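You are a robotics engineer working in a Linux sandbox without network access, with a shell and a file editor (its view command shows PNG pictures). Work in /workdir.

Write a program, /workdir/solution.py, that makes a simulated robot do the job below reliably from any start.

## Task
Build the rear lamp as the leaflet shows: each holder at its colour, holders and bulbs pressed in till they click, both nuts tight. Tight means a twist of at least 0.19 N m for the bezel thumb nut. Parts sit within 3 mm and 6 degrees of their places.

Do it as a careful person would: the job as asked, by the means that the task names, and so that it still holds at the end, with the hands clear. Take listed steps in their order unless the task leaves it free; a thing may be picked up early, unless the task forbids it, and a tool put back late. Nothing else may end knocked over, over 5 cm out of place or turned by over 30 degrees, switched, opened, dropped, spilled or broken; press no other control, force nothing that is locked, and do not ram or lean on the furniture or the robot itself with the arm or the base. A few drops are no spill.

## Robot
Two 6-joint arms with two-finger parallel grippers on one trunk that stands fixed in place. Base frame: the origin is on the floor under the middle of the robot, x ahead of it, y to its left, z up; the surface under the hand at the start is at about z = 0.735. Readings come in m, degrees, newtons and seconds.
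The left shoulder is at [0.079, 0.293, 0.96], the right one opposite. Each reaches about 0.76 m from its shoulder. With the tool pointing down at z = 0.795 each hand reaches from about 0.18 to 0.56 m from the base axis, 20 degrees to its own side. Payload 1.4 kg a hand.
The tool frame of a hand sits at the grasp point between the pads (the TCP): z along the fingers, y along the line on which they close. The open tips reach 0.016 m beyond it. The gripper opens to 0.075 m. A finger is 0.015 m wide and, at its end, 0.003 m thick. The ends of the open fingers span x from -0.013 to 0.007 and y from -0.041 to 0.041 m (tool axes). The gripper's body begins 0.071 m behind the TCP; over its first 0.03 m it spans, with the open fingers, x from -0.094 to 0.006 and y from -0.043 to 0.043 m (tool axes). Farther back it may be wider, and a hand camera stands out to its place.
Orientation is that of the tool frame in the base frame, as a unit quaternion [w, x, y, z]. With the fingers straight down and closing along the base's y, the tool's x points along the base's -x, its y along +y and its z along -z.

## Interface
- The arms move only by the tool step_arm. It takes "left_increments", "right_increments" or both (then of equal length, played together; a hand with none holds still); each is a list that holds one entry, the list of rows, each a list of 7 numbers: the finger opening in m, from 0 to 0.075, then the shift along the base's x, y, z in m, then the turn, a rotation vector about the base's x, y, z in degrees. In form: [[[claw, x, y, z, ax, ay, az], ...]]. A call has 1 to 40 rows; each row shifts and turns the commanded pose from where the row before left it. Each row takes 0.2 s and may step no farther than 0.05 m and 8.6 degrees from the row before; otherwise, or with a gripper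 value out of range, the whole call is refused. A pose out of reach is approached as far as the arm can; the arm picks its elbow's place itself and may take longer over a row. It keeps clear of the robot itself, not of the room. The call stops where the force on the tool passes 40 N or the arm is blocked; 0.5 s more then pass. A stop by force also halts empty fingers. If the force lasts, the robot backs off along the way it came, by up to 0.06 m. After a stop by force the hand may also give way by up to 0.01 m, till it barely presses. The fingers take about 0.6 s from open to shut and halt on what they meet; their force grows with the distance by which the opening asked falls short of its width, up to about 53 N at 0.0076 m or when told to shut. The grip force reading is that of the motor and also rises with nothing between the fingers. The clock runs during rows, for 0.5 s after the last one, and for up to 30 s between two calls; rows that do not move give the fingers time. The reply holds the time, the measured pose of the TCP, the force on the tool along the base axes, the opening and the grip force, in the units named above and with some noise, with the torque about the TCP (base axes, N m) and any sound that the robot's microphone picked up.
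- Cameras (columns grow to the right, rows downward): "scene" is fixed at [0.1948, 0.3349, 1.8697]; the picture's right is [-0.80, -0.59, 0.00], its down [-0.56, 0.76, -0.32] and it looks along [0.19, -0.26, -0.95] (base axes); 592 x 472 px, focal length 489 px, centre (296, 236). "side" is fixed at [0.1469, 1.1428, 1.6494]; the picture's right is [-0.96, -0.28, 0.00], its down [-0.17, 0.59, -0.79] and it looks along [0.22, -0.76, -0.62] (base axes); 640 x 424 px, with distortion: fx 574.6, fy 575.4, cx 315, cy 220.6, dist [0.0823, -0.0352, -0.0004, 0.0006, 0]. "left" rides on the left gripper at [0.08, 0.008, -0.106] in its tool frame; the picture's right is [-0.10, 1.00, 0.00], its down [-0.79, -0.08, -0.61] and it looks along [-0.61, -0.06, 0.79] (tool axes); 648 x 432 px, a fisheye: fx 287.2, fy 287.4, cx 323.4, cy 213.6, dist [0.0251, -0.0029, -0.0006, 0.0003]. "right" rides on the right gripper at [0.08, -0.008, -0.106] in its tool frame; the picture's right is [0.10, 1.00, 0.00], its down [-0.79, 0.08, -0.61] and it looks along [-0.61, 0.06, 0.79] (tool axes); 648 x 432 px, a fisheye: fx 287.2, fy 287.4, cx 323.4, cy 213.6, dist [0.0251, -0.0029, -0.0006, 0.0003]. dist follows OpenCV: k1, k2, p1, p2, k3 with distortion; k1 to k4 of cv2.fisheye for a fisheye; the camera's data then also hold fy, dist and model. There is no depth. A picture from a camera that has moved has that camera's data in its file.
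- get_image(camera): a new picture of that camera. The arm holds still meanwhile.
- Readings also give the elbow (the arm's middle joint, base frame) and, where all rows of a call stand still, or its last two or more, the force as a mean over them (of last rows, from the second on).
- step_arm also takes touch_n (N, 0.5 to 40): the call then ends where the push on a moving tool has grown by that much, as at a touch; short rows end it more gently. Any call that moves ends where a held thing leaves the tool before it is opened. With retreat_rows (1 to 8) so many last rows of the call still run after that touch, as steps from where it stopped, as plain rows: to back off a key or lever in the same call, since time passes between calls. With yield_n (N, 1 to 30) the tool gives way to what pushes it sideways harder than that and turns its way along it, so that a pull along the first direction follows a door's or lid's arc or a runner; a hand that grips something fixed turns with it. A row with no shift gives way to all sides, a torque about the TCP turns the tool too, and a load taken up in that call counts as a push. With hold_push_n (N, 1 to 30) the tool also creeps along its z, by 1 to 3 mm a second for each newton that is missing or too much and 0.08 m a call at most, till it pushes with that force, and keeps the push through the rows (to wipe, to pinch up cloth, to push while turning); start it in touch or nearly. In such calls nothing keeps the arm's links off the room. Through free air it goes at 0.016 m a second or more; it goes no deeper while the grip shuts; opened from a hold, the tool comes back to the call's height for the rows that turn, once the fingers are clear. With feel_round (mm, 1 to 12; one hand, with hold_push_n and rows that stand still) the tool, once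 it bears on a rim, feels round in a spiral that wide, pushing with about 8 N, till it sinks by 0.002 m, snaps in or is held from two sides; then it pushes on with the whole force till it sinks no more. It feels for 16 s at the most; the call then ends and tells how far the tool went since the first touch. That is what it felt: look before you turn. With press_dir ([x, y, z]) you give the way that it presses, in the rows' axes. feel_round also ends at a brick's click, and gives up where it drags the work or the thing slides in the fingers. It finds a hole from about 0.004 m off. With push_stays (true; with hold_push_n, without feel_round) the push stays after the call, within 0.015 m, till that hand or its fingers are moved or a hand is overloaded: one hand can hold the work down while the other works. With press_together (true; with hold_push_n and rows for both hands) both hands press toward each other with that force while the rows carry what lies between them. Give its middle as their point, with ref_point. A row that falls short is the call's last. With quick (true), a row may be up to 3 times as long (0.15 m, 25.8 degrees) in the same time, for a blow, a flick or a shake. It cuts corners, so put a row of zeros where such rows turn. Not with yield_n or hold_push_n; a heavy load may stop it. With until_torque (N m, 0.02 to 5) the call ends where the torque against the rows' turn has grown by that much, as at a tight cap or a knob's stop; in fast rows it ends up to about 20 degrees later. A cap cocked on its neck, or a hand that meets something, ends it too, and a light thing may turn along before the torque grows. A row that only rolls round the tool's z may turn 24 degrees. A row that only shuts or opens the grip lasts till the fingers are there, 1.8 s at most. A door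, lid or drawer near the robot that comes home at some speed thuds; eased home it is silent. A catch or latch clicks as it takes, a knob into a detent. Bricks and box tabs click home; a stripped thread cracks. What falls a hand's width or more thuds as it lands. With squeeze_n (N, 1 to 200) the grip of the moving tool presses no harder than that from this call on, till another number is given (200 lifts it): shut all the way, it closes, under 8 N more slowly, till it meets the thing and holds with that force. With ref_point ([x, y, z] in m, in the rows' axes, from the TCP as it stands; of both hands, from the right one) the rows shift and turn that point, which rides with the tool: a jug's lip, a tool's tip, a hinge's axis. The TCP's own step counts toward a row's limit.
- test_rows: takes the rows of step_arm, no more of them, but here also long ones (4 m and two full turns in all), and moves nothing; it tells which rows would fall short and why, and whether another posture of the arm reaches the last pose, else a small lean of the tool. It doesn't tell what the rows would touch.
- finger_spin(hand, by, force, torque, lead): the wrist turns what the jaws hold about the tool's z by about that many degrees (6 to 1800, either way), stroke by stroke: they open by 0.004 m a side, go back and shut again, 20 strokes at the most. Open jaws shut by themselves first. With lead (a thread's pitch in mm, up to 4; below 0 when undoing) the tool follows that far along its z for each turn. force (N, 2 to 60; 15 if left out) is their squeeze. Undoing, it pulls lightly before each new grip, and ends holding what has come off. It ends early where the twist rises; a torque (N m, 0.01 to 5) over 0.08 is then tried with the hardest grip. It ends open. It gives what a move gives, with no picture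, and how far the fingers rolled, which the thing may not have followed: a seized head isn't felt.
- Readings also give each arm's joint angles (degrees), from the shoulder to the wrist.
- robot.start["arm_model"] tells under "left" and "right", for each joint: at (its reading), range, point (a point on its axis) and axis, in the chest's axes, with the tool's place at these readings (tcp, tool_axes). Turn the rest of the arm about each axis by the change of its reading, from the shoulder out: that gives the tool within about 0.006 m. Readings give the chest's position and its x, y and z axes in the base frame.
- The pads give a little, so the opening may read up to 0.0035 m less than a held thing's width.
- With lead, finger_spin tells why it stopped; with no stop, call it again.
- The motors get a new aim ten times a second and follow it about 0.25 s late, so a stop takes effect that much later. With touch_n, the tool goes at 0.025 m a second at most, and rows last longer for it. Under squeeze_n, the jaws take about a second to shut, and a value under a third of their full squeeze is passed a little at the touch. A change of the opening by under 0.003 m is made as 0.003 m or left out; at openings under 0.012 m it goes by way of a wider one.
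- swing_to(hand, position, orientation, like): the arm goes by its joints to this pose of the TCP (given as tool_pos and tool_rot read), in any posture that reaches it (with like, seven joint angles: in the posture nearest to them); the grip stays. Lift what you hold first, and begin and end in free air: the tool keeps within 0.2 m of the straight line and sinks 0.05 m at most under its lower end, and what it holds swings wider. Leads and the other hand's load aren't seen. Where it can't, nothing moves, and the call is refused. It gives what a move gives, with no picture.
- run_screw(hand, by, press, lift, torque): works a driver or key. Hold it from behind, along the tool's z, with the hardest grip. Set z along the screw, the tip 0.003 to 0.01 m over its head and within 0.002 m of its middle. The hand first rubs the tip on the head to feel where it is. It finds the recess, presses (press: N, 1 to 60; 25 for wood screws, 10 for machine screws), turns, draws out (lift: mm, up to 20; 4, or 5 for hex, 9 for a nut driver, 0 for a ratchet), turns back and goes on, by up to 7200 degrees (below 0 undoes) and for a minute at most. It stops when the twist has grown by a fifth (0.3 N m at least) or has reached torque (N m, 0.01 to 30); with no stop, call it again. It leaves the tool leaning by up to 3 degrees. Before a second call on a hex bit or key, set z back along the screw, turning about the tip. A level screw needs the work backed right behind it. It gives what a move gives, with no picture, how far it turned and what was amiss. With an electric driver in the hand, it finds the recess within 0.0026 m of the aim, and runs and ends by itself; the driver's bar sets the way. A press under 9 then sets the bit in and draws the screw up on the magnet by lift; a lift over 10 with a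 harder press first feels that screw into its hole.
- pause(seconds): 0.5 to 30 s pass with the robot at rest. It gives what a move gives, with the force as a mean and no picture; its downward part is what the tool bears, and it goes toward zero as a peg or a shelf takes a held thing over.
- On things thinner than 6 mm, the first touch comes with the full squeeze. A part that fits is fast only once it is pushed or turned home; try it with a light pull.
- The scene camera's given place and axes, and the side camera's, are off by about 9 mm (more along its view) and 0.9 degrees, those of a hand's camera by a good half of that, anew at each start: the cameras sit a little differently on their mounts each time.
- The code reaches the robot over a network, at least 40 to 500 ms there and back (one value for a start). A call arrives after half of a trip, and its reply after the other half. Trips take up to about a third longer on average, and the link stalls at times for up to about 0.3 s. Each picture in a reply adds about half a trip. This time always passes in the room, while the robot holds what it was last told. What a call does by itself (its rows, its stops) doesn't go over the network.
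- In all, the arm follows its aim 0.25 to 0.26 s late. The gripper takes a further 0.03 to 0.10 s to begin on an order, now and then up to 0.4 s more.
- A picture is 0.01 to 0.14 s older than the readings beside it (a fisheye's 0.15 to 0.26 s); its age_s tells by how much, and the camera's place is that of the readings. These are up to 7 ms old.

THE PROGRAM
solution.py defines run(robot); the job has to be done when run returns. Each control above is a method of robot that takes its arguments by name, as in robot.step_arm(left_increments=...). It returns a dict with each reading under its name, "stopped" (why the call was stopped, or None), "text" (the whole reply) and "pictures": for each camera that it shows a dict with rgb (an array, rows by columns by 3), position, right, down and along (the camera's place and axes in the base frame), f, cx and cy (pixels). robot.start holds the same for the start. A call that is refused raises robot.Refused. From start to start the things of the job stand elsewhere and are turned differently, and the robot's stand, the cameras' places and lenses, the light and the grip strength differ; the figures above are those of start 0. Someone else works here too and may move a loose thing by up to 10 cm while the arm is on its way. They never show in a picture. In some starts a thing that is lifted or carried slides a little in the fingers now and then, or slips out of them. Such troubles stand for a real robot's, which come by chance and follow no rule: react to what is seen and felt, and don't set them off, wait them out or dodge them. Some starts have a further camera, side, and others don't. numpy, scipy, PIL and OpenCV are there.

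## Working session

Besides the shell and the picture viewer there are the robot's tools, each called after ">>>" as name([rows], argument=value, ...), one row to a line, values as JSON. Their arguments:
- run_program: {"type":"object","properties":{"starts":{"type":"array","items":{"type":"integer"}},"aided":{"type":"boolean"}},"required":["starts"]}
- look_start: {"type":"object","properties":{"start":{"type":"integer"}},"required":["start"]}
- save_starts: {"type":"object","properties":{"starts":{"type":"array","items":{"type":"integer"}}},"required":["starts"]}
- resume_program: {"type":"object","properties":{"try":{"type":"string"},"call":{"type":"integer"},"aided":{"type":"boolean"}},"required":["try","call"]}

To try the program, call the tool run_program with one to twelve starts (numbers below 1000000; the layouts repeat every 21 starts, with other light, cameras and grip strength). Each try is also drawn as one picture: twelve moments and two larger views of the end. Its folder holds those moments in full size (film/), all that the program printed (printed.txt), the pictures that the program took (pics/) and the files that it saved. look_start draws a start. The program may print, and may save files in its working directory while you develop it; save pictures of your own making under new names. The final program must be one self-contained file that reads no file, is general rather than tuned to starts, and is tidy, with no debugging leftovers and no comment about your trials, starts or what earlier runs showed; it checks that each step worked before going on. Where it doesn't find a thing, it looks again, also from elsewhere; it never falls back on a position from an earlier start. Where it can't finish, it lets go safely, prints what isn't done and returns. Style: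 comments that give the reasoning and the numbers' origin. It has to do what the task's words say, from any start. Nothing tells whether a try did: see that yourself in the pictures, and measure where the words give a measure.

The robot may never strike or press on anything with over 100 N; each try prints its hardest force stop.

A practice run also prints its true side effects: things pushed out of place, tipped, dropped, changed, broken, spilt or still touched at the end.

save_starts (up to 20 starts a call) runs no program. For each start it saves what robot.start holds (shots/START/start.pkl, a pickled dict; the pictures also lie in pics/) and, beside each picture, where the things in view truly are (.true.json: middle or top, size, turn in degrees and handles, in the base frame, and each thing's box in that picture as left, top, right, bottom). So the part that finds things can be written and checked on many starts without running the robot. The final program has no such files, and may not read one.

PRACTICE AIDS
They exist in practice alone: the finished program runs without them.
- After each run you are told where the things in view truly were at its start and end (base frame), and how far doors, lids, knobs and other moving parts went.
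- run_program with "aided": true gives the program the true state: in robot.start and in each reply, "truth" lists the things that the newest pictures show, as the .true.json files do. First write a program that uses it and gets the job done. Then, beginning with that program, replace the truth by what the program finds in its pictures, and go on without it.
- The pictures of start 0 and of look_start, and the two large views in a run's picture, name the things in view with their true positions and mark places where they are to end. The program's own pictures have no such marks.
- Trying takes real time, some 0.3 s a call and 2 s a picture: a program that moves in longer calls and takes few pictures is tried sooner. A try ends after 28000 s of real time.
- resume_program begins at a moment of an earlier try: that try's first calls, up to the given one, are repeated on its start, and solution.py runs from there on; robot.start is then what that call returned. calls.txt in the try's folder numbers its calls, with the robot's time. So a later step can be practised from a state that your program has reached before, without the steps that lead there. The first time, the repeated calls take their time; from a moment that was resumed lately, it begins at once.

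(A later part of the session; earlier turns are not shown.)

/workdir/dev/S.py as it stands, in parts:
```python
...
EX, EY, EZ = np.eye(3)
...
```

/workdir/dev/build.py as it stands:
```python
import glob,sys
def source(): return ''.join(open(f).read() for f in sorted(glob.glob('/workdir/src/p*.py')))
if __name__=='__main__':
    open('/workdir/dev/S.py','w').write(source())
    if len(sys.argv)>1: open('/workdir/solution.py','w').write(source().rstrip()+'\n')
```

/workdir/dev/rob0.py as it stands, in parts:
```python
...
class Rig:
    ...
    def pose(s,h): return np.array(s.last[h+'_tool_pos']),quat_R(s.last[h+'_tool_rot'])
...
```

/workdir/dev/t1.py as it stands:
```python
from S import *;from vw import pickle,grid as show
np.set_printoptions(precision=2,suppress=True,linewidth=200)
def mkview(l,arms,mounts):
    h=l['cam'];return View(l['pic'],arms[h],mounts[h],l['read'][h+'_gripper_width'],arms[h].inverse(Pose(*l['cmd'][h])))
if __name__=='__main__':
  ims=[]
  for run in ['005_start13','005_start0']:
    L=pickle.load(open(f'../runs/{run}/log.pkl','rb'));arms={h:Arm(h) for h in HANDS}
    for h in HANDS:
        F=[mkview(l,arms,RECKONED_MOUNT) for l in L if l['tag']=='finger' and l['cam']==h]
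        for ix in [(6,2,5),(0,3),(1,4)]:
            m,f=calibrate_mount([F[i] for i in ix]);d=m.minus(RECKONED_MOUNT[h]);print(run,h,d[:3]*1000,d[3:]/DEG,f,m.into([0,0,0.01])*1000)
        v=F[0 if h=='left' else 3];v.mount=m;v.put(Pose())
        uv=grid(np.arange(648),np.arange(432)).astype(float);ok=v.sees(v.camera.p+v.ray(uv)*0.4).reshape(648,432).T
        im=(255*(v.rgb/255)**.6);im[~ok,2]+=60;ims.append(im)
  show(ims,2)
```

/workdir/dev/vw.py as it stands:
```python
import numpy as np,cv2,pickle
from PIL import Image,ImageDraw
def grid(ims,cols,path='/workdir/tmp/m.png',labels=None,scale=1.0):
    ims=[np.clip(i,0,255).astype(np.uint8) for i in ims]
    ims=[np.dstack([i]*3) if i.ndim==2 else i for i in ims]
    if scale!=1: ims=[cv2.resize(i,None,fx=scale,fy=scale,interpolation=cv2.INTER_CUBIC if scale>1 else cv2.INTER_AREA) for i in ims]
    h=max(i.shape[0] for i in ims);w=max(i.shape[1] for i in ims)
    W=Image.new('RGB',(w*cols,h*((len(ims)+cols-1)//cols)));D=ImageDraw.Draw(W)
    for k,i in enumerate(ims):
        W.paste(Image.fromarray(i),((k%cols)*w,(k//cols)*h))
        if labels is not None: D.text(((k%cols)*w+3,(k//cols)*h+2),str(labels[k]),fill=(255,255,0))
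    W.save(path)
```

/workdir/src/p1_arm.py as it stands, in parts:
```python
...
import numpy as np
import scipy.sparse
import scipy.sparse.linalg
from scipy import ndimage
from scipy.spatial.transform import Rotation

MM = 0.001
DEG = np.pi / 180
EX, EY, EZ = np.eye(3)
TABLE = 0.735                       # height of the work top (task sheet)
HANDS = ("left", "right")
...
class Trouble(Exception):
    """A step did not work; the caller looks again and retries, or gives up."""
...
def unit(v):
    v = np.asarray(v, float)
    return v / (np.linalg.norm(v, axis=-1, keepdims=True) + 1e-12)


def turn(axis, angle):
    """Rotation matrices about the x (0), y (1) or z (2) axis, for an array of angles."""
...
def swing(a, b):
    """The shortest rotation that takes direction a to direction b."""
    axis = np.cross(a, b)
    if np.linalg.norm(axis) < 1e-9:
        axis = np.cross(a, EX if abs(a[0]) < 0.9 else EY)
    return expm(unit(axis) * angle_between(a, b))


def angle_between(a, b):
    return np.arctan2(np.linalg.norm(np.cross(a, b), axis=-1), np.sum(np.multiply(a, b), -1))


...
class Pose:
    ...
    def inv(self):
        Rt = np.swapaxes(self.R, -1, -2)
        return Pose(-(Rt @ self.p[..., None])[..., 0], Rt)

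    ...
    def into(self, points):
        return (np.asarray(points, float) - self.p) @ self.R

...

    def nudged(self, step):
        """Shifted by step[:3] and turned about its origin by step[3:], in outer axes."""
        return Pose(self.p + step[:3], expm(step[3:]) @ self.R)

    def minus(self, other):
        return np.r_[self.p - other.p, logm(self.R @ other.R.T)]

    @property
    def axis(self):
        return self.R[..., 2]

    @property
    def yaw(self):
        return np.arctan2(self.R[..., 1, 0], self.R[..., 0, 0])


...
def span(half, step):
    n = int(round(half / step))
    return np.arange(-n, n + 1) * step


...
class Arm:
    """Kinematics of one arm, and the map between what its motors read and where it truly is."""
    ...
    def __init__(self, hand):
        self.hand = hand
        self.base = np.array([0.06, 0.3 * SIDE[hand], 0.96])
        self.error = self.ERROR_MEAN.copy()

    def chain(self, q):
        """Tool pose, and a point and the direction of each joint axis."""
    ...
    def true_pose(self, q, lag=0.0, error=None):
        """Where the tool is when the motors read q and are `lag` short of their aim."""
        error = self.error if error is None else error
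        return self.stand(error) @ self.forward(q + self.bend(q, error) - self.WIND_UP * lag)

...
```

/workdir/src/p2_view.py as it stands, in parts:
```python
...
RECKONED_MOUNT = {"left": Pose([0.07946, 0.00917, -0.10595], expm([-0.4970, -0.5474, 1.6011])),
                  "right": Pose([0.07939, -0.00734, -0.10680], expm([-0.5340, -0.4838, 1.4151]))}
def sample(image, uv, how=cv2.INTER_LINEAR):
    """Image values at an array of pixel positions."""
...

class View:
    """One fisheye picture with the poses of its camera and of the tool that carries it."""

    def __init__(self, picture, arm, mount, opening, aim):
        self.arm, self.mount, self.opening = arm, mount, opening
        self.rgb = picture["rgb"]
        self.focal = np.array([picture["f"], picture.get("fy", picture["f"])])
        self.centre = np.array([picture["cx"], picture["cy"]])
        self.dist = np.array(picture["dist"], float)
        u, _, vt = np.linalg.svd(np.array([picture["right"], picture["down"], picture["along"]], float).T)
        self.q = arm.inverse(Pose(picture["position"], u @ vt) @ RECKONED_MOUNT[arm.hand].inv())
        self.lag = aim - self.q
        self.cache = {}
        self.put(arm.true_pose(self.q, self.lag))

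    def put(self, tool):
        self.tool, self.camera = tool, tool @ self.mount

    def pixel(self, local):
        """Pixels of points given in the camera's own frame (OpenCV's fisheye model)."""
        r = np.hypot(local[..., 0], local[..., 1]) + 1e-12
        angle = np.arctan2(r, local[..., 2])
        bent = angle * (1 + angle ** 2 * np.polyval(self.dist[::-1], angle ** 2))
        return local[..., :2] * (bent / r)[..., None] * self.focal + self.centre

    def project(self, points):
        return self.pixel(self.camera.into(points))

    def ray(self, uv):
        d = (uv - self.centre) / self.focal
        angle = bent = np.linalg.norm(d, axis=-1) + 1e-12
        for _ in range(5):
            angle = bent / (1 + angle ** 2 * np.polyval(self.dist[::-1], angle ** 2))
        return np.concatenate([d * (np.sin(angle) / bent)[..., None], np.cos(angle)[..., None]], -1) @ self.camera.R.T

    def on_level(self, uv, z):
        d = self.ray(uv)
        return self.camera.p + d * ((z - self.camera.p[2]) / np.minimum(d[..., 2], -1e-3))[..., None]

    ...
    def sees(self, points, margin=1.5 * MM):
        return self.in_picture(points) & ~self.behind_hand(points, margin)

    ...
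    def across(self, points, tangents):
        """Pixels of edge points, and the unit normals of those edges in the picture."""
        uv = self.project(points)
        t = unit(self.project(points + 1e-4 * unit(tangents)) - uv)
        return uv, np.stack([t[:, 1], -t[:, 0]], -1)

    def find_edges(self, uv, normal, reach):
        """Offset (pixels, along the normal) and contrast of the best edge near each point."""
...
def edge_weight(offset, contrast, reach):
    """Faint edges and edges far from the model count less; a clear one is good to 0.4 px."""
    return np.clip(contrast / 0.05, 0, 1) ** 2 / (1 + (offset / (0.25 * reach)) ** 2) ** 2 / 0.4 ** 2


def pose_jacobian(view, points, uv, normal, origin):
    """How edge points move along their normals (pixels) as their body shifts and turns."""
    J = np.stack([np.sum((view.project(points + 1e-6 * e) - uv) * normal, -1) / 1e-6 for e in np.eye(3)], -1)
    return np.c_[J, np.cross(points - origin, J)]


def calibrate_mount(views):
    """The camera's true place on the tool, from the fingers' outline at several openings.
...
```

```bash
cd /workdir/dev; python3 -c "
import pickle,json
from vw import *
L=pickle.load(open('../runs/006_start13/log.pkl','rb'))
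print(len(L))
for i,l in enumerate(L): print(i,l['cam'][0],l['what'][0][:12],end=' | ')
print(L[0]['read']['truth'][:3])
ix=[i for i,l in enumerate(L) if l['cam']=='right']
grid([L[i]['pic']['rgb'] for i in ix[::6][:6]],2,labels=ix[::6][:6])
"; cat ../runs/006_start13/things | head -30
```

```text
61
0 l rear lamp ho | 1 l rear lamp ho | 2 l rear lamp ho | 3 l reflector cu | 4 l reflector cu | 5 l reflector cu | 6 l amber lens | 7 l amber lens | 8 l amber lens | 9 l reflector cu | 10 l reflector cu | 11 l reflector cu | 12 l red lens | 13 l reflector cu | 14 l reflector cu | 15 l reflector cu | 16 l red lens | 17 l reflector cu | 18 l reflector cu | 19 l reflector cu | 20 l clear lens | 21 l clear lens | 22 l clear lens | 23 l lamp bezel | 24 l stud | 25 l stud | 26 l stud | 27 l sock | 28 l sock | 29 l sock | 30 r rear lamp ho | 31 r orange bulb  | 32 r orange bulb  | 33 r orange bulb  | 34 r amber flashe | 35 r amber flashe | 36 r amber flashe | 37 r red bulb hol | 38 r red bulb hol | 39 r red bulb hol | 40 r clear signal | 41 r clear signal | 42 r clear signal | 43 r blue bulb ho | 44 r blue bulb ho | 45 r blue bulb ho | 46 r clear signal | 47 r clear signal | 48 r clear signal | 49 r stud | 50 r stud | 51 r stud | 52 r sock | 53 r sock | 54 r sock | 55 r nut | 56 r nut | 57 r nut | 58 r nut | 59 r nut | 60 r nut | [{'name': 'rear lamp housing', 'centre': [0.511, 0.08, 0.771], 'size': [0.36, 0.096, 0.072], 'yaw': -88.0, 'tilt': 0, 'foot_top_z': [0.735, 0.807]}, {'name': 'reflector cup', 'centre': [0.487, 0.586, 0.756], 'size': [0.051, 0.051, 0.026], 'yaw': -88.0, 'tilt': 20, 'foot_top_z': [0.735, 0.777]}, {'name': 'amber lens', 'centre': [0.584, 0.468, 0.763], 'size': [0.058, 0.058, 0.038], 'yaw': -180.0, 'tilt': 0, 'foot_top_z': [0.744, 0.782]}]cat: ../runs/006_start13/things: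 No such file or directory
```

View /workdir/tmp/m.png

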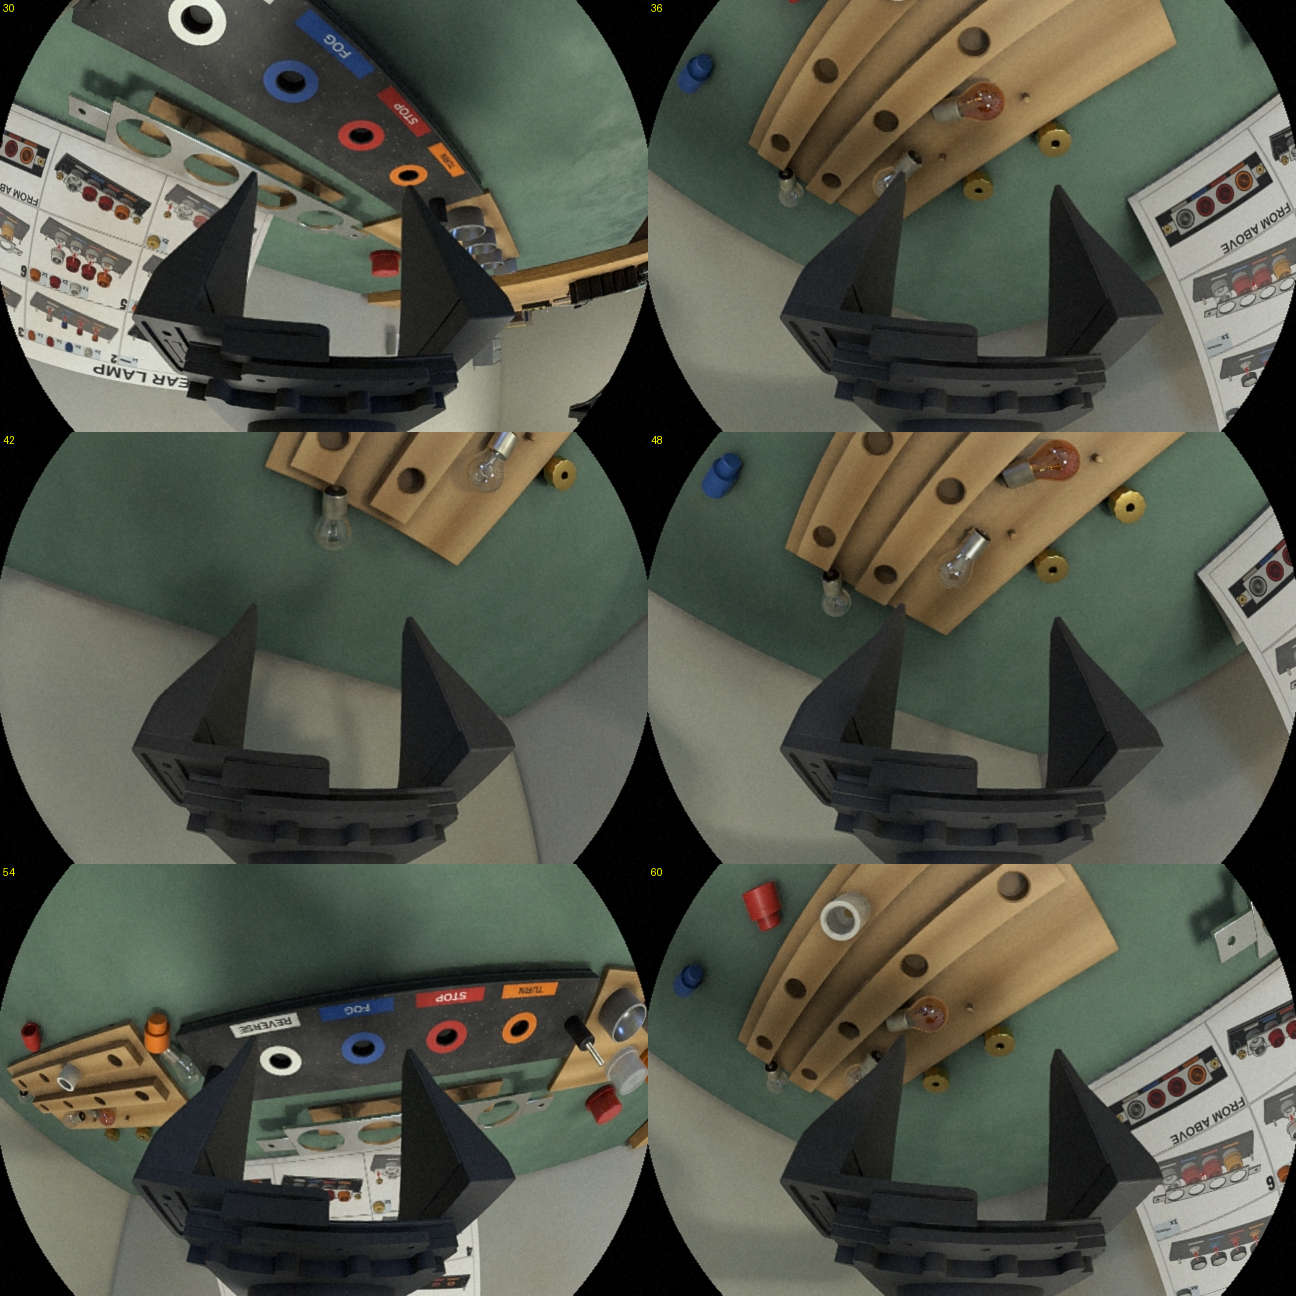

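```bash
cd /workdir; cat > src/p3_calib.py <<'EOF'
# ----------------------------------------------------------------------------------------------
# Arm calibration: the motors' readings are some degrees off, so the arms' errors are worked out
# from how spots on the table (grain, print, labels) shift between hand-camera pictures.
# ----------------------------------------------------------------------------------------------

VIEW_SD = np.r_[[1 * MM] * 3, [0.2 * DEG] * 3]        # what the error model leaves unexplained


def tint(rgb):
    """Colour without brightness: the logarithms of red and of blue against green."""
    log = np.log(rgb + 0.02)
    return np.stack([log[..., 0] - log[..., 1], log[..., 2] - log[..., 1]], -1)


def spots(view):
    """Distinct spots in a picture: pixels, rough places, descriptions. They are sought in a
    map of the table as seen from straight above, where they look alike from every side."""
    eye = view.camera.p
    cells = span(1.4 * (eye[2] - TABLE), 1 * MM)
    plane = grid(eye[0] + cells, eye[1] + cells, [TABLE + 0.012]).reshape(len(cells), len(cells), 3)
    uv = view.project(plane)
    usable = sample(cv2.erode(view.open_pixels(), np.ones((11, 11))), uv, cv2.INTER_NEAREST)
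    usable[(np.hypot(*np.meshgrid(cells, cells)) > cells[-1]) | (plane[..., 0] < 0.2)] = 0
    grey = sample(cv2.cvtColor(view.rgb, cv2.COLOR_RGB2GRAY), uv)
    sift = cv2.SIFT_create(nfeatures=900, contrastThreshold=0.012, enable_precise_upscale=True)
    keys = list({k.pt: k for k in sift.detect(grey, usable) if 2.5 < k.size < 30}.values())
    for key in keys:
        key.angle = 0
    keys, looks = sift.compute(grey, keys)
    if not keys:
        return np.zeros((0, 2)), np.zeros((0, 3)), np.zeros((0, 128))
    places = np.array([[k.pt[1] * MM, k.pt[0] * MM, 0] for k in keys]) + plane[0, 0]
    return view.project(places), places, looks


def link_spots(views):
    """Follows spots through the pictures. Gives view, spot number and pixel of each sighting."""
    found = [spots(view) for view in views]
    first = np.cumsum([0] + [len(f[0]) for f in found])
    pairs = []
    for i, (_, places, looks) in enumerate(found):
        for j, (_, other_places, other_looks) in enumerate(found[:i]):
            if min(len(places), len(other_places)) < 10:
                continue
            unlike = (looks ** 2).sum(1)[:, None] + (other_looks ** 2).sum(1) - 2 * looks @ other_looks.T
            unlike[cdist(places, other_places) > 0.07] = 1e8          # 6 degrees at 0.3 m, in both pictures
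            best, two = unlike.argmin(1), np.partition(unlike, 1, axis=1)
            a = np.nonzero((two[:, 0] < 0.5 * two[:, 1]) & (two[:, 0] < 220 ** 2)
                           & (unlike.argmin(0)[best] == np.arange(len(best))))[0]
            if len(a) >= 10:
                _, agree = cv2.findHomography(places[a, :2], other_places[best[a], :2], cv2.RANSAC, 5 * MM)
                if agree is not None and agree.sum() >= 9:
                    pairs += [(first[i] + k, first[j] + best[k]) for k in a[agree[:, 0] > 0]]
    if not pairs:
        raise Trouble("the pictures have nothing in common")
    graph = scipy.sparse.coo_matrix((np.ones(len(pairs)), np.transpose(pairs)), shape=(first[-1],) * 2)
    spot = scipy.sparse.csgraph.connected_components(graph, directed=False)[1]
    seen_in = np.repeat(np.arange(len(views)), np.diff(first))
    count = np.bincount(spot)
    once_each = np.bincount(np.unique(np.c_[spot, seen_in], axis=0)[:, 0]) == count
    keep = ((count >= 3) & once_each)[spot]
    return seen_in[keep], np.unique(spot[keep], return_inverse=True)[1], np.concatenate([f[0] for f in found])[keep]


def calibrate_arms(views):
    """Bundle adjustment of the arms' errors, the cameras' poses and the spots' places.
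    Spots of the table's colour lie at its known height. Returns the share of sightings that fit."""
    seen_in, spot, uv = link_spots(views)
    arms = list({view.arm.hand: view.arm for view in views}.values())
    groups = [np.nonzero(seen_in == i)[0] for i in range(len(views))]
    places, green = np.zeros((len(uv), 3)), np.zeros(len(uv))
    for view, rows in zip(views, groups):
        places[rows] = view.on_level(uv[rows], TABLE + 0.012)
        green[rows] = np.linalg.norm(sample(view.tints, uv[rows]), axis=-1) < 0.12
    count = np.bincount(spot)
    places = np.stack([np.bincount(spot, places[:, k]) / count for k in range(3)], -1)
    green = np.bincount(spot, green) / count > 0.8
    cameras = [view.camera for view in views]
    n_poses, n_errors = 6 * len(views), len(Arm.ERROR_SD)
    n = n_poses + n_errors * len(arms)
    columns = np.repeat(np.c_[6 * seen_in[:, None] + np.arange(6), n + 3 * spot[:, None] + np.arange(3)], 2, 0)
    for step in range(16):
        slack = 0.65 ** step                            # tolerant at first, strict at the end
        miss, J = np.zeros((len(uv), 2)), np.zeros((len(uv), 2, 9))
        H, b = np.zeros((n, n)), np.zeros(n)
        for i, (view, camera, rows) in enumerate(zip(views, cameras, groups)):
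            X = places[spot[rows]]
            at = view.pixel(camera.into(X))
            dX = np.stack([(view.pixel(camera.into(X + 1e-6 * e)) - at) / 1e-6 for e in np.eye(3)], -1)
            miss[rows], J[rows] = uv[rows] - at, np.concatenate([-dX, np.cross(dX, (X - camera.p)[:, None]), dX], -1)
            model = [view.arm.true_pose(view.q, view.lag, view.arm.error + d) @ view.mount
                     for d in np.r_[np.zeros((1, n_errors)), 1e-6 * np.eye(n_errors)]]
            A = np.zeros((6, n))
            A[:, 6 * i:6 * i + 6] = np.eye(6)
            k = n_poses + n_errors * arms.index(view.arm)
            A[:, k:k + n_errors] = -np.transpose([m.minus(model[0]) / 1e-6 for m in model[1:]])
            off = model[0].minus(camera) / VIEW_SD
            A, w = A / VIEW_SD[:, None], 1 / (1 + off @ off / 30)
            H, b = H + w * A.T @ A, b + w * A.T @ off
        prior = np.tile(Arm.ERROR_SD ** -2.0, len(arms))
        H[n_poses:, n_poses:] += np.diag(prior)
        b[n_poses:] += prior * np.concatenate([Arm.ERROR_MEAN - arm.error for arm in arms])
        size = np.linalg.norm(miss, axis=1)
        w = 1 / (0.5 * np.hypot(1, size / max(0.5, 10 * slack)))
        J = scipy.sparse.csr_matrix(((J * w[:, None, None]).ravel(), columns.ravel(), 9 * np.arange(2 * len(uv) + 1)))
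        height = TABLE - places[:, 2]
        level = np.where(green, 1 / (MM ** 2 + height ** 2 * (MM / max(MM, 0.03 * slack)) ** 2), 10.0)
        H = J.T @ J + scipy.sparse.block_diag([H, scipy.sparse.diags((level[:, None] * EZ + 1e-2).ravel())])
        b = J.T @ (miss * w[:, None]).ravel() + np.r_[b, ((level * height)[:, None] * EZ).ravel()]
        change = scipy.sparse.linalg.spsolve(H.tocsc(), b)
        cameras = [camera.nudged(d) for camera, d in zip(cameras, change[:n_poses].reshape(-1, 6))]
        for arm, d in zip(arms, change[n_poses:n].reshape(len(arms), -1)):
            arm.error = arm.error + d
        places += change[n:].reshape(-1, 3)
    for view, camera in zip(views, cameras):
        view.put(camera @ view.mount.inv())
    return np.mean(size < 1.0)


EOF
python3 - <<'EOF'
import re
p='/workdir/src/p1_arm.py';s=open(p).read()
s=s.replace("import scipy.sparse\nimport scipy.sparse.linalg\nfrom scipy import ndimage\n","import scipy.sparse\nimport scipy.sparse.csgraph\nimport scipy.sparse.linalg\nfrom scipy import ndimage\nfrom scipy.spatial.distance import cdist\n")
s=s.replace("        self.error = self.ERROR_MEAN.copy()\n","        self.error = self.ERROR_MEAN.copy()\n        self.table_tint = np.zeros(2)           # the table's colour to this arm's camera\n")
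open(p,'w').write(s)
p='/workdir/src/p2_view.py';s=open(p).read()
s=s.replace('''    @property
    def smooth(self):''','''    def open_pixels(self):
        """Mask of the pixels that show the room, not the hand or the lens's rim."""
        if "open" not in self.cache:
            rows, cols = self.rgb.shape[:2]
            far = self.camera.p + 0.3 * self.ray(grid(np.arange(0, rows, 2) + 0.5, np.arange(0, cols, 2) + 0.5)[:, ::-1])
            self.cache["open"] = np.kron(self.sees(far).reshape(rows // 2, -1), np.ones((2, 2))).astype(np.uint8)
        return self.cache["open"]

    @property
    def tints(self):
        """Each pixel's colour against the table's, which takes out the camera's colour cast."""
        return tint(self.smooth) - self.arm.table_tint.astype(np.float32)

    @property
    def smooth(self):''')
open(p,'w').write(s)
EOF
cd dev; python3 build.py; cat > t2.py <<'EOF'
from t1 import *
import sys,time
def load(run,sel=None):
    L=pickle.load(open(f'../runs/{run}/log.pkl','rb'));arms={h:Arm(h) for h in HANDS};mounts={}
    for h in HANDS:
        F=[mkview(l,arms,RECKONED_MOUNT) for l in L if l['tag']=='finger' and l['cam']==h]
        v=F[0];arms[h].table_tint=np.median(tint(v.smooth)[60:200,200:450].reshape(-1,2),0)
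        mounts[h],f=calibrate_mount([F[0],F[1],F[3]])
    V=[mkview(l,arms,mounts) for l in L if l['tag']=='cal']
    return arms,mounts,V
if __name__=='__main__':
  for run in ['005_start13','005_start0']:
    arms,mounts,V=load(run)
    t=time.time();print(calibrate_arms(V),time.time()-t,[a.table_tint for a in arms.values()])
    ref={h:arms[h].error.copy() for h in HANDS}
    pickle.dump((ref,[v.tool for v in V]),open(f'../tmp/cal_{run}.pkl','wb'))
    sc=np.r_[[DEG]*6,[MM]*3,[DEG]*6]
    for h in HANDS: print(h,ref[h]/sc)
    res=np.array([v.tool.minus(v.arm.true_pose(v.q,v.lag)) for v in V])/np.r_[[MM]*3,[DEG]*3];print('res sd',res.std(0))
    for k in range(3):
        a2,m2,V2=load(run);S=V2[k*10:k*10+10]+V2[30+k*10:40+k*10]
        t=time.time();print(calibrate_arms(S),time.time()-t)
        for h in HANDS:
            d=np.array([a2[h].true_pose(v.q,v.lag).minus(v.tool) for v in V if v.arm.hand==h])/np.r_[[MM]*3,[DEG]*3]
            print('  ',h,'mean',d.mean(0),'sd',d.std(0))
EOF
python3 t2.py
```

```text
0.8064861967300991 17.276992321014404 [array([-0.13, -0.2 ], dtype=float32), array([-0.18, -0.17], dtype=float32)]
left [-0.05  0.88 -0.11  1.36  2.94 -0.34  3.48 -0.19  5.61 -0.41  0.53  0.04  0.04  0.36  0.33]
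right [ 0.62  0.33  0.57 -3.2   1.3   2.66 -3.48  0.19 11.15 -0.28  0.7   0.04  0.04  0.27  0.51]
res sd [0.46 0.47 0.35 0.07 0.07 0.09]
0.8809946714031972 5.030509948730469
   left mean [-0.09 -0.52 -9.89  0.08 -0.44  0.19] sd [0.92 0.76 0.64 0.1  0.08 0.1 ]
   right mean [-0.38  0.9  -8.95 -0.14 -0.43 -0.  ] sd [0.74 0.46 0.64 0.07 0.09 0.09]
0.9151515151515152 4.517918586730957
   left mean [  0.02  -0.03 -12.11   0.69  -0.2    0.23] sd [0.72 0.52 1.7  0.14 0.08 0.09]
   right mean [  0.72   1.43 -16.07   0.42  -0.2   -0.06] sd [0.61 0.58 1.01 0.06 0.08 0.09]
0.8583473861720068 4.459874868392944
   left mean [ 0.32 -0.11 -0.34  0.48 -0.65  0.11] sd [0.56 0.46 1.08 0.18 0.09 0.09]
   right mean [-0.12  1.13 -2.58  0.12 -0.8  -0.12] sd [0.91 0.63 0.84 0.09 0.12 0.09]
0.7698644698378952 16.02308750152588 [array([-0.15, -0.23], dtype=float32), array([-0.08, -0.24], dtype=float32)]
left [ 0.74  0.33 -0.02  3.18 -2.08 -0.42  0.79  2.96  2.7   0.07  1.13  0.05  0.02  0.41  0.37]
right [-0.61  0.51 -0.09  2.48  2.15 -0.31 -0.79 -2.96  3.08  0.12  1.01  0.05  0.03  0.37  0.43]
res sd [0.43 0.55 0.49 0.08 0.08 0.08]
0.8578767123287672 4.705816268920898
   left mean [ 0.23 -0.24  4.15  0.31 -1.15 -0.15] sd [0.66 0.55 1.17 0.1  0.08 0.05]
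   right mean [ 0.77  0.36  2.71  0.16 -0.62 -0.1 ] sd [0.53 0.59 0.9  0.08 0.1  0.09]
0.8747913188647746 4.835757732391357
   left mean [ 0.6   0.06  1.54  0.12 -1.44 -0.01] sd [0.67 0.51 1.11 0.13 0.08 0.05]
   right mean [ 1.54 -0.37  3.39  0.1  -0.95 -0.1 ] sd [0.61 0.57 1.   0.1  0.1  0.1 ]
0.8611898016997167 4.743241310119629
   left mean [  0.97  -0.23 -13.12  -0.18  -0.28   0.01] sd [0.56 0.5  0.63 0.13 0.09 0.05]
   right mean [ -0.2   -0.3  -11.4   -0.37  -0.62  -0.12] sd [0.57 0.6  0.88 0.11 0.12 0.09]
```

```bash
cd /workdir/dev; sed -e 's/^    return np.mean(size < 1.0)/    global DBG; DBG=(places,green,count)\n    return np.mean(size < 1.0)/' S.py > S2.py; cat > t3.py <<'EOF'
from t2 import *
import S2
import matplotlib; 
EOF
python3 t3.py; cat > t3.py <<'EOF'
from t2 import *
import S2
ims=[]
for run in ['005_start13','005_start0']:
  for k in range(3):
    a2,m2,V2=load(run);S=V2[k*10:k*10+10]+V2[30+k*10:40+k*10]
    S2.calibrate_arms(S);P,g,c=S2.DBG
    print(len(P),g.sum(),np.sort(P[g,2]*1000).round(0)[::max(1,g.sum()//15)],np.histogram(P[:,2],np.arange(.72,.77,.002))[0])
    im=np.zeros((330,700,3),np.uint8)
    for p,gg in zip(P,g):
        col=cv2.applyColorMap(np.uint8([[np.clip((p[2]-.72)/.05,0,1)*255]]),cv2.COLORMAP_JET)[0,0][::-1]
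        cv2.circle(im,(int((0.7-p[1])*500),int((0.85-p[0])*500)),4 if gg else 1,tuple(int(x) for x in col),-1 if not gg else 1)
    ims.append(im)
show(ims,2)
EOF
python3 t3.py
```

```text
138 6 [735. 735. 735. 735. 735. 743.] [ 0  1  4  2  6  4  5 11  5 41 44  8  5  0  0  0  0  0  0  1  0  1  0  0  0]
168 2 [735. 735.] [ 2  4  4  6  3  5 20 54 25  9  3  1  2  1  2  1  1  5  3  3  3  2  1  0  2]
150 12 [735. 735. 735. 735. 735. 735. 735. 735. 735. 735. 735. 745.] [ 0  0  1  1  2  2  2 13  7  6  6  3  9 24 58  9  1  4  0  1  1  0  0  0  0]
133 11 [735. 735. 735. 735. 735. 735. 735. 735. 735. 735. 735.] [ 0  0  0  1  1  1  1 13  1  2  6  4  3  2 14 51 26  4  2  1  0  0  0  0  0]
139 7 [735. 735. 735. 735. 735. 735. 735.] [ 0  0  0  0  0  0  0  8  3  5  3  1  2  7 13 55  6  2  6  3  2  2  1  0  2]
154 8 [735. 735. 735. 735. 735. 735. 735. 735.] [ 3  3  5  2  7 15 30 60 19  1  2  0  0  0  0  0  0  0  0  0  0  0  0  0  0]Traceback (most recent call last):
  File "/workdir/dev/t3.py", line 3, in <module>
    import matplotlib;
    ^^^^^^^^^^^^^^^^^
ModuleNotFoundError: No module named 'matplotlib'
```

View /workdir/tmp/m.png

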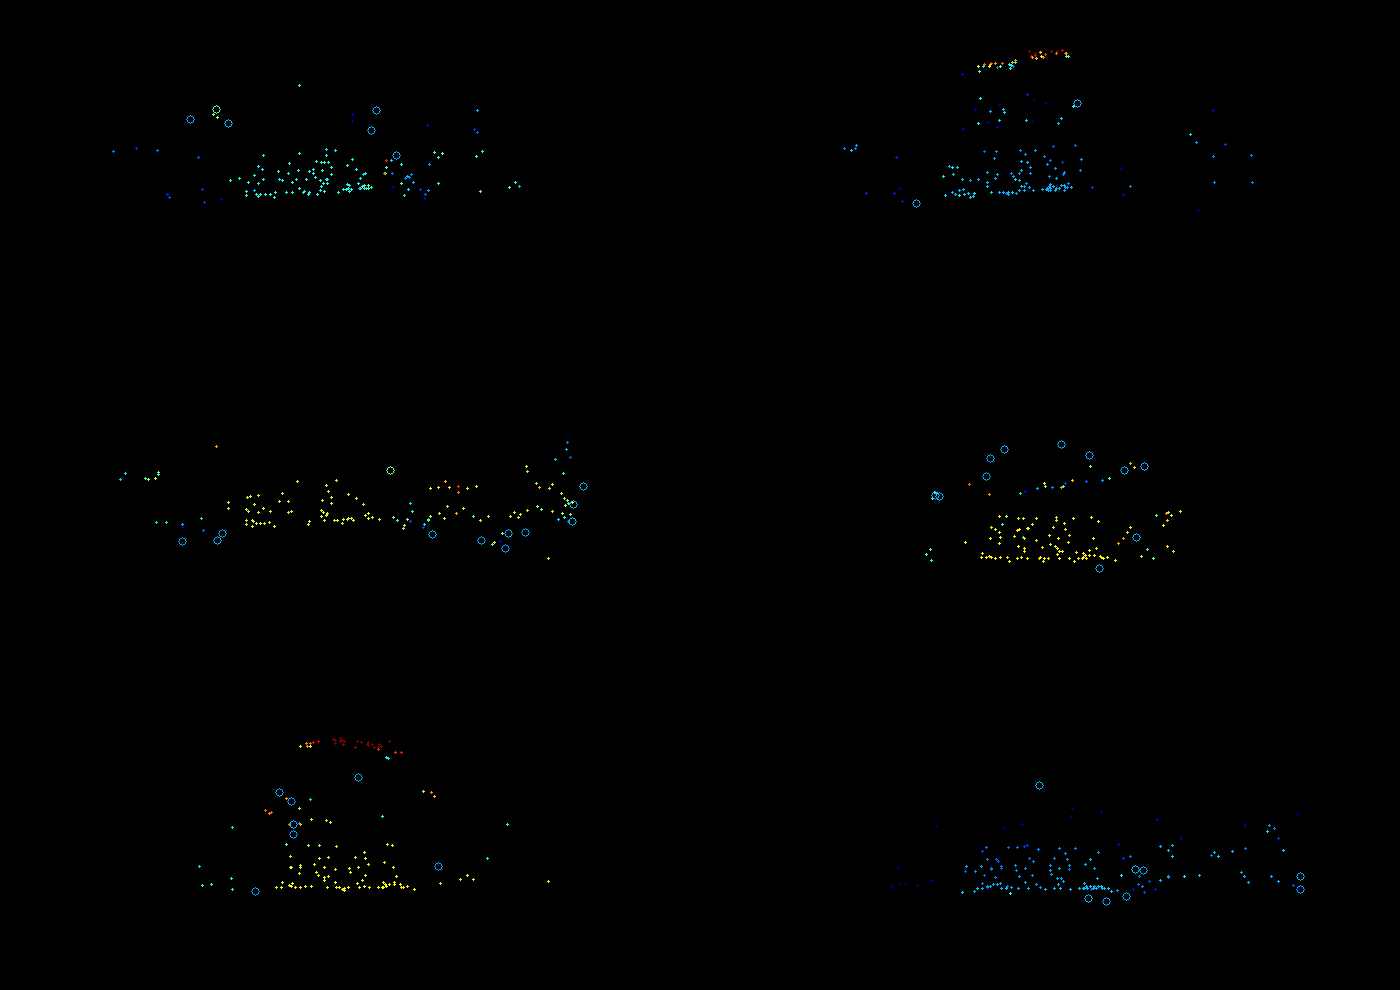

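```bash
cd /workdir/dev; cat > t4.py <<'EOF'
from t2 import *
ims=[]
for run in ['005_start13','005_start0']:
    arms,m,V=load(run);ref,T=pickle.load(open(f'../tmp/cal_{run}.pkl','rb'))
    for v,t in zip(V,T): v.put(t)
    xs=np.arange(0.7,0.2,-0.001);ys=np.arange(0.6,-0.1,-0.001)
    P=grid(xs,ys,[TABLE]).reshape(len(xs),len(ys),3)
    sel=[i for i,v in enumerate(V[:30]) if v.sees(np.array([[0.35,0.25,TABLE],[0.3,0.35,TABLE]])).all()][:3]
    for i in sel:
        v=V[i];uv=v.project(P);ok=sample(v.open_pixels(),uv,cv2.INTER_NEAREST)
        g=np.log(sample(v.smooth,uv).sum(-1)+0.05);b=cv2.GaussianBlur(g,(0,0),1.2)-cv2.GaussianBlur(g,(0,0),5)
        ims.append((128+b*3000)*ok)
show(ims,3,scale=0.8)
EOF
python3 t4.py
```

```text
(no output)
```

View /workdir/tmp/m.png

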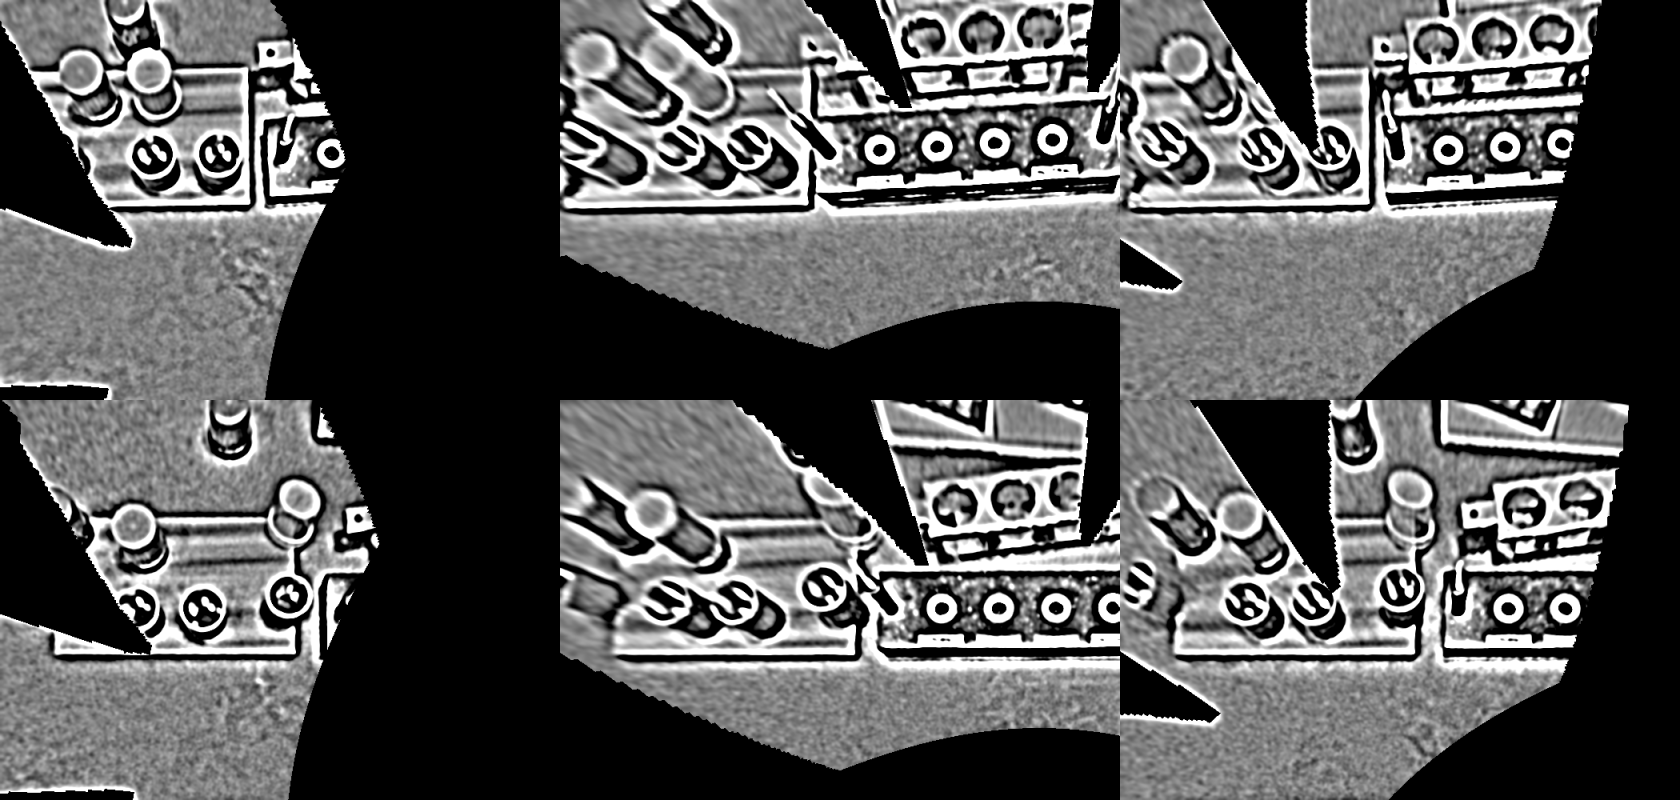

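```bash
cd /workdir; mv src/p3_calib.py dev/old_sift_calib.txt; cat > src/p3_shape.py <<'EOF'
# ----------------------------------------------------------------------------------------------
# Shapes: solids give distances (for clearance and for hidden edges), edges are what is fitted
# to the pictures. They are written in millimetres.
# ----------------------------------------------------------------------------------------------

class Box:
    def __init__(self, xs, ys, zs):
        limits = np.array([xs, ys, zs], float) * MM
        self.centre, self.half = limits.mean(1), np.ptp(limits, axis=1) / 2

    def distance(self, points):
        d = np.abs(points - self.centre) - self.half
        return np.linalg.norm(np.maximum(d, 0), axis=-1) + np.minimum(d.max(-1), 0)


class Rod:
    """An upright cylinder."""

    def __init__(self, radius, zs, x=0, y=0):
        self.centre, self.radius, self.half = np.array([x, y, np.mean(zs)]) * MM, radius * MM, np.ptp(zs) / 2 * MM

    def distance(self, points):
        d = points - self.centre
        r, z = np.hypot(d[..., 0], d[..., 1]) - self.radius, np.abs(d[..., 2]) - self.half
        return np.hypot(np.maximum(r, 0), np.maximum(z, 0)) + np.minimum(np.maximum(r, z), 0)


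class Turned:
    """A solid of revolution about z, from the (radius, height) corners of its section."""
    CELL, RIM = 0.2 * MM, 60 * MM

    def __init__(self, section):
        self.section = np.array(section, float) * MM
        self.low = self.section[:, 1].min() - self.RIM
        inside = np.zeros((int(np.ptp(self.section[:, 1]) / self.CELL + 2 * self.RIM / self.CELL),
                           int((self.section[:, 0].max() + self.RIM) / self.CELL)), np.uint8)
        cv2.fillPoly(inside, [np.round((self.section - [0, self.low]) / self.CELL).astype(np.int32)], 1)
        self.table = (cv2.distanceTransform(1 - inside, cv2.DIST_L2, cv2.DIST_MASK_PRECISE)
                      - np.maximum(cv2.distanceTransform(inside, cv2.DIST_L2, cv2.DIST_MASK_PRECISE) - 1, 0)) * self.CELL

    def distance(self, points):
        col = np.minimum(np.hypot(points[..., 0], points[..., 1]) / self.CELL + 0.5, self.table.shape[1] - 1)
        row = np.clip((points[..., 2] - self.low) / self.CELL + 0.5, 0, self.table.shape[0] - 1)
        return self.table[row.astype(int), col.astype(int)]


class Line:
    def __init__(self, a, b, step=4):
        a, b = np.array(a, float), np.array(b, float)
        n = max(2, int(np.linalg.norm(b - a) / step))
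        self.points = (a + (np.arange(n)[:, None] + 0.5) / n * (b - a)) * MM
        self.tangents = np.tile(unit(b - a), (n, 1))

    def seen_from(self, eye):
        return self.points, self.tangents


class Circle(Line):
    def __init__(self, radius, z, x=0, y=0):
        R = turn(2, np.linspace(0, 2 * np.pi, int(np.clip(2.5 * radius, 12, 40)), endpoint=False))
        self.points, self.tangents = (R[..., 0] * radius + [x, y, z]) * MM, R[..., 1]


class Wall:
    """The two outlines of a cylinder or cone between two (radius, height) pairs."""

    def __init__(self, a, b, x=0, y=0):
        self.a, self.b, self.centre = np.array(a, float) * MM, np.array(b, float) * MM, np.array([x, y, 0]) * MM
        n = max(3, int(np.linalg.norm(self.b - self.a) / (2 * MM)))
        self.along = (np.arange(n)[:, None] + 1) / (n + 1)

    def seen_from(self, eye):
        eye = eye - self.centre
        (r, z), (dr, dz) = self.a, self.b - self.a
        graze = (r + dr / dz * (eye[2] - z)) / (np.hypot(eye[0], eye[1]) + 1e-9)
        if abs(graze) > 0.95:                             # seen end-on, it has no outline
            return np.zeros((0, 3)), np.zeros((0, 3))
        points, tangents = [], []
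        for side in (1, -1):
            out = turn(2, np.arctan2(eye[1], eye[0]) + side * np.arccos(graze))[:, 0]
            step = out * dr + EZ * dz
            points.append(self.centre + out * r + EZ * z + self.along * step)
            tangents.append(np.tile(side * unit(step), (len(self.along), 1)))
        return np.concatenate(points), np.concatenate(tangents)


class Ball:
    """The outline of a sphere on the z axis, above a given height."""

    def __init__(self, radius, z, above):
        self.radius, self.centre, self.above = radius * MM, EZ * z * MM, above * MM

    def seen_from(self, eye):
        toward, near = unit(eye - self.centre), self.radius / np.linalg.norm(eye - self.centre)
        R = swing(EZ, toward) @ turn(2, np.linspace(0, 2 * np.pi, 36, endpoint=False))
        points = self.centre + self.radius * (toward * near + R[..., 0] * np.sqrt(1 - near ** 2))
        keep = points[:, 2] > self.above
        return points[keep], R[keep, :, 1]


def outline(corners, z, step=4):
    return [Line([*a, z], [*b, z], step) for a, b in zip(corners, corners[1:] + corners[:1])]


def rectangle(xs, ys, z, step=4):
    return outline([(xs[0], ys[0]), (xs[1], ys[0]), (xs[1], ys[1]), (xs[0], ys[1])], z, step)


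class Shape:
    def __init__(self, solids, edges, holes=(), see_through=False):
        self.solids, self.edges, self.holes, self.see_through = solids, edges, holes, see_through
        points = np.concatenate([edge.seen_from(np.array([0.3, 0, 0]))[0] for edge in edges])
        self.middle = (points.min(0) + points.max(0)) / 2
        self.radius = np.linalg.norm(points - self.middle, axis=1).max() + 3 * MM

    def distance(self, points):
        d = np.min([solid.distance(points) for solid in self.solids], 0)
        return np.max([d] + [-hole.distance(points) for hole in self.holes], 0)

    def seen_from(self, eye):
        """Points and tangents of all edges, hidden or not, and the edge that each belongs to."""
        parts = [edge.seen_from(eye) for edge in self.edges]
        return (np.concatenate([p for p, _ in parts]), np.concatenate([t for _, t in parts]),
                np.repeat(np.arange(len(parts)), [len(p) for p, _ in parts]))


class Body:
    """A shape at a pose. `expect` states what is known of the pose before looking."""
    SIGHT_STEPS = np.r_[np.arange(1, 24), np.arange(24, 90, 3)] * MM

    def __init__(self, shape, pose):
        self.shape, self.pose = shape, pose
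        self.expect([10 * MM] * 3, [10 * DEG] * 3)

    def expect(self, shift_sd, turn_sd, pose=None):
        self.guess, self.stiffness = pose or self.pose, np.r_[shift_sd, turn_sd] ** -2.0
        return self

    def expect_level(self, shift_sd, yaw_sd):
        return self.expect([shift_sd, shift_sd, 0.02 * MM], [0.01 * DEG, 0.01 * DEG, yaw_sd])

    @property
    def middle(self):
        return self.pose.out(self.shape.middle)

    def distance(self, points):
        return self.shape.distance(self.pose.into(points))

    def hides(self, points, eye):
        """Whether the sight lines from the points to the eye pass through this body."""
        toward, gap = unit(eye - points), self.middle - points
        nearest = np.clip(np.sum(gap * toward, -1), 0, self.SIGHT_STEPS[-1])[:, None]
        hidden = np.linalg.norm(gap - nearest * toward, axis=-1) < self.shape.radius
        if hidden.any():
            path = points[hidden, None] + self.SIGHT_STEPS[:, None] * toward[hidden, None]
            hidden[hidden] = self.distance(path).min(1) < -0.25 * MM
        return hidden

    def visible_edges(self, view, others=()):
        """Edge points and tangents (own frame) and edge numbers that show in the view."""
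        eye = view.camera.p
        local, tangents, number = self.shape.seen_from(self.pose.into(eye))
        points = self.pose.out(local)
        keep = view.sees(points) & (np.linalg.norm(points - eye, axis=1) < FARTHEST)
        keep &= angle_between(np.abs(np.sum(tangents * unit(self.pose.into(eye) - local), 1))[:, None] * EX + EY * 0.0, EX) >= 0
        for body in [self, *(other for other in others if other is not self)]:
            if keep.any():
                keep[keep] = ~body.hides(points[keep], eye)
        return local[keep], tangents[keep], number[keep]


FARTHEST = 0.45                 # beyond this a pixel is over 1.5 mm wide, and edges run together
VIEW_SD = np.r_[[1 * MM] * 3, [0.2 * DEG] * 3]        # what the arm's error model leaves unexplained
EDGE_BIAS = 0.3                 # pixels by which blur shifts a whole edge toward its dark side


def edge_sightings(views, bodies, others=()):
    """A function that measures the bodies' edges in the views, for `adjust`."""
    shown = [(view, body, body.visible_edges(view, [*bodies, *others])) for view in views for body in bodies]

    def measure(reach):
        for view, body, (local, tangents, number) in shown:
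            if len(local) >= 4:
                points = body.pose.out(local)
                uv, normal = view.across(points, tangents @ body.pose.R.T)
                offset, contrast = view.find_edges(uv, normal, reach)
                yield view, body, points, uv, normal, offset, edge_weight(offset, contrast, reach), number
    return measure


def adjust(views, bodies, measure, reaches, view_sd=VIEW_SD, arms=()):
    """Least-squares fit of the bodies' poses to what is measured in the views. Each view may
    leave the pose that its arm's model gives by view_sd, and the errors of `arms` are fitted too."""
    slot = {id(x): slice(6 * i, 6 * i + 6) for i, x in enumerate([*views, *bodies])}
    n, k = 6 * len(slot), len(Arm.ERROR_SD)
    slot.update({id(arm): slice(n + k * i, n + k * i + k) for i, arm in enumerate(arms)})
    n += k * len(arms)
    for reach in reaches:
        H, b = np.zeros((n, n)), np.zeros(n)
        priors = [(body, body.stiffness, body.guess.minus(body.pose)) for body in bodies]
        for x, stiffness, off in priors + [(arm, Arm.ERROR_SD ** -2.0, Arm.ERROR_MEAN - arm.error) for arm in arms]:
            H[slot[id(x)], slot[id(x)]], b[slot[id(x)]] = np.diag(stiffness), stiffness * off
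        for view in views:
            A, model = np.zeros((6, n)), view.reckoned()
            A[:, slot[id(view)]] = np.eye(6)
            if view.arm in arms:
                A[:, slot[id(view.arm)]] = np.transpose([model.minus(view.reckoned(d)) for d in 1e-6 * np.eye(k)]) / 1e-6
            A, off = A / view_sd[:, None], model.minus(view.tool) / view_sd
            trust = 1 / (1 + off @ off / 40)
            H, b = H + trust * A.T @ A, b + trust * A.T @ off
        for view, body, points, uv, normal, offset, weight, number in measure(reach):
            J = pose_jacobian(view, points, uv, normal, body.pose.p)
            J = np.c_[J, -J[:, :3], -np.cross(points - view.tool.p, J[:, :3]), offset]
            sums = (number == np.unique(number)[:, None]) * weight           # each edge's bias is left open
            shared = sums @ J
            M = J.T @ (J * weight[:, None]) - shared.T @ (shared / (sums.sum(1) + EDGE_BIAS ** -2)[:, None])
            where = np.r_[slot[id(body)], slot[id(view)]]
            H[np.ix_(where, where)] += M[:12, :12]
            b[where] += M[:12, 12]
        change = np.linalg.solve(H, b)
        for view in views:
            view.put(view.tool.nudged(change[slot[id(view)]]))
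        for body in bodies:
            body.pose = body.pose.nudged(change[slot[id(body)]])
        for arm in arms:
            arm.error = arm.error + change[slot[id(arm)]]


def fit(views, bodies, others=(), reaches=(4, 3, 2), **options):
    for reach in reaches:
        adjust(views, bodies, edge_sightings(views, bodies, others), (reach, reach), **options)


def agreement(views, body, others=()):
    """Share of the body's visible edge points that have an edge within a pixel, and their number."""
    found = [weight * 0.4 ** 2 * (1 + (offset / 0.625) ** 2) ** 2 * (np.abs(offset) < 1)
             for *_, offset, weight, _ in edge_sightings(views, [body], others)(2.5)]
    return (np.concatenate(found).mean(), sum(map(len, found))) if found else (0.0, 0)


EOF
python3 - <<'EOF'
p='/workdir/src/p3_shape.py';s=open(p).read()
s=s.replace("        keep &= angle_between(np.abs(np.sum(tangents * unit(self.pose.into(eye) - local), 1))[:, None] * EX + EY * 0.0, EX) >= 0\n","")
open(p,'w').write(s)
p='/workdir/src/p2_view.py';s=open(p).read()
s=s.replace('''        self.put(arm.true_pose(self.q, self.lag))

''','''        self.put(self.reckoned())

    def reckoned(self, change=0.0):
        """The tool's pose by the arm's error model."""
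        return self.arm.true_pose(self.q, self.lag, self.arm.error + change)

''')
s=s.replace('''class View:''','''def tint(rgb):
    """Colour without brightness: the logarithms of red and of blue against green."""
    log = np.log(rgb + 0.02)
    return np.stack([log[..., 0] - log[..., 1], log[..., 2] - log[..., 1]], -1)


class View:''')
open(p,'w').write(s)
EOF
cd dev; python3 build.py; cat > t4.py <<'EOF'
from t2 import *
ims=[]
for run,c in [('005_start13',(0.511,0.08)),('005_start0',(0.45,0.015))]:
    arms,m,V=load(run);ref,T=pickle.load(open(f'../tmp/cal_{run}.pkl','rb'))
    for v,t in zip(V,T): v.put(t)
    xs=c[0]+np.arange(0.08,-0.08,-0.00025);ys=c[1]+np.arange(0.2,-0.2,-0.00025)
    P=grid(xs,ys,[0.750]).reshape(len(xs),len(ys),3);acc=0;W=0
    for v in V:
        uv=v.project(P);ok=sample(v.open_pixels(),uv,cv2.INTER_NEAREST)
        w=ok*np.linalg.norm(P-v.camera.p,axis=-1)**-8
        acc=acc+sample(v.rgb.astype(np.float32),uv,cv2.INTER_CUBIC)*w[...,None];W=W+w
    ims.append(255*(np.clip(acc/W[...,None],0,255)/255)**0.7)
show(ims,1)
EOF
python3 t4.py
```

```text
(no output)
```

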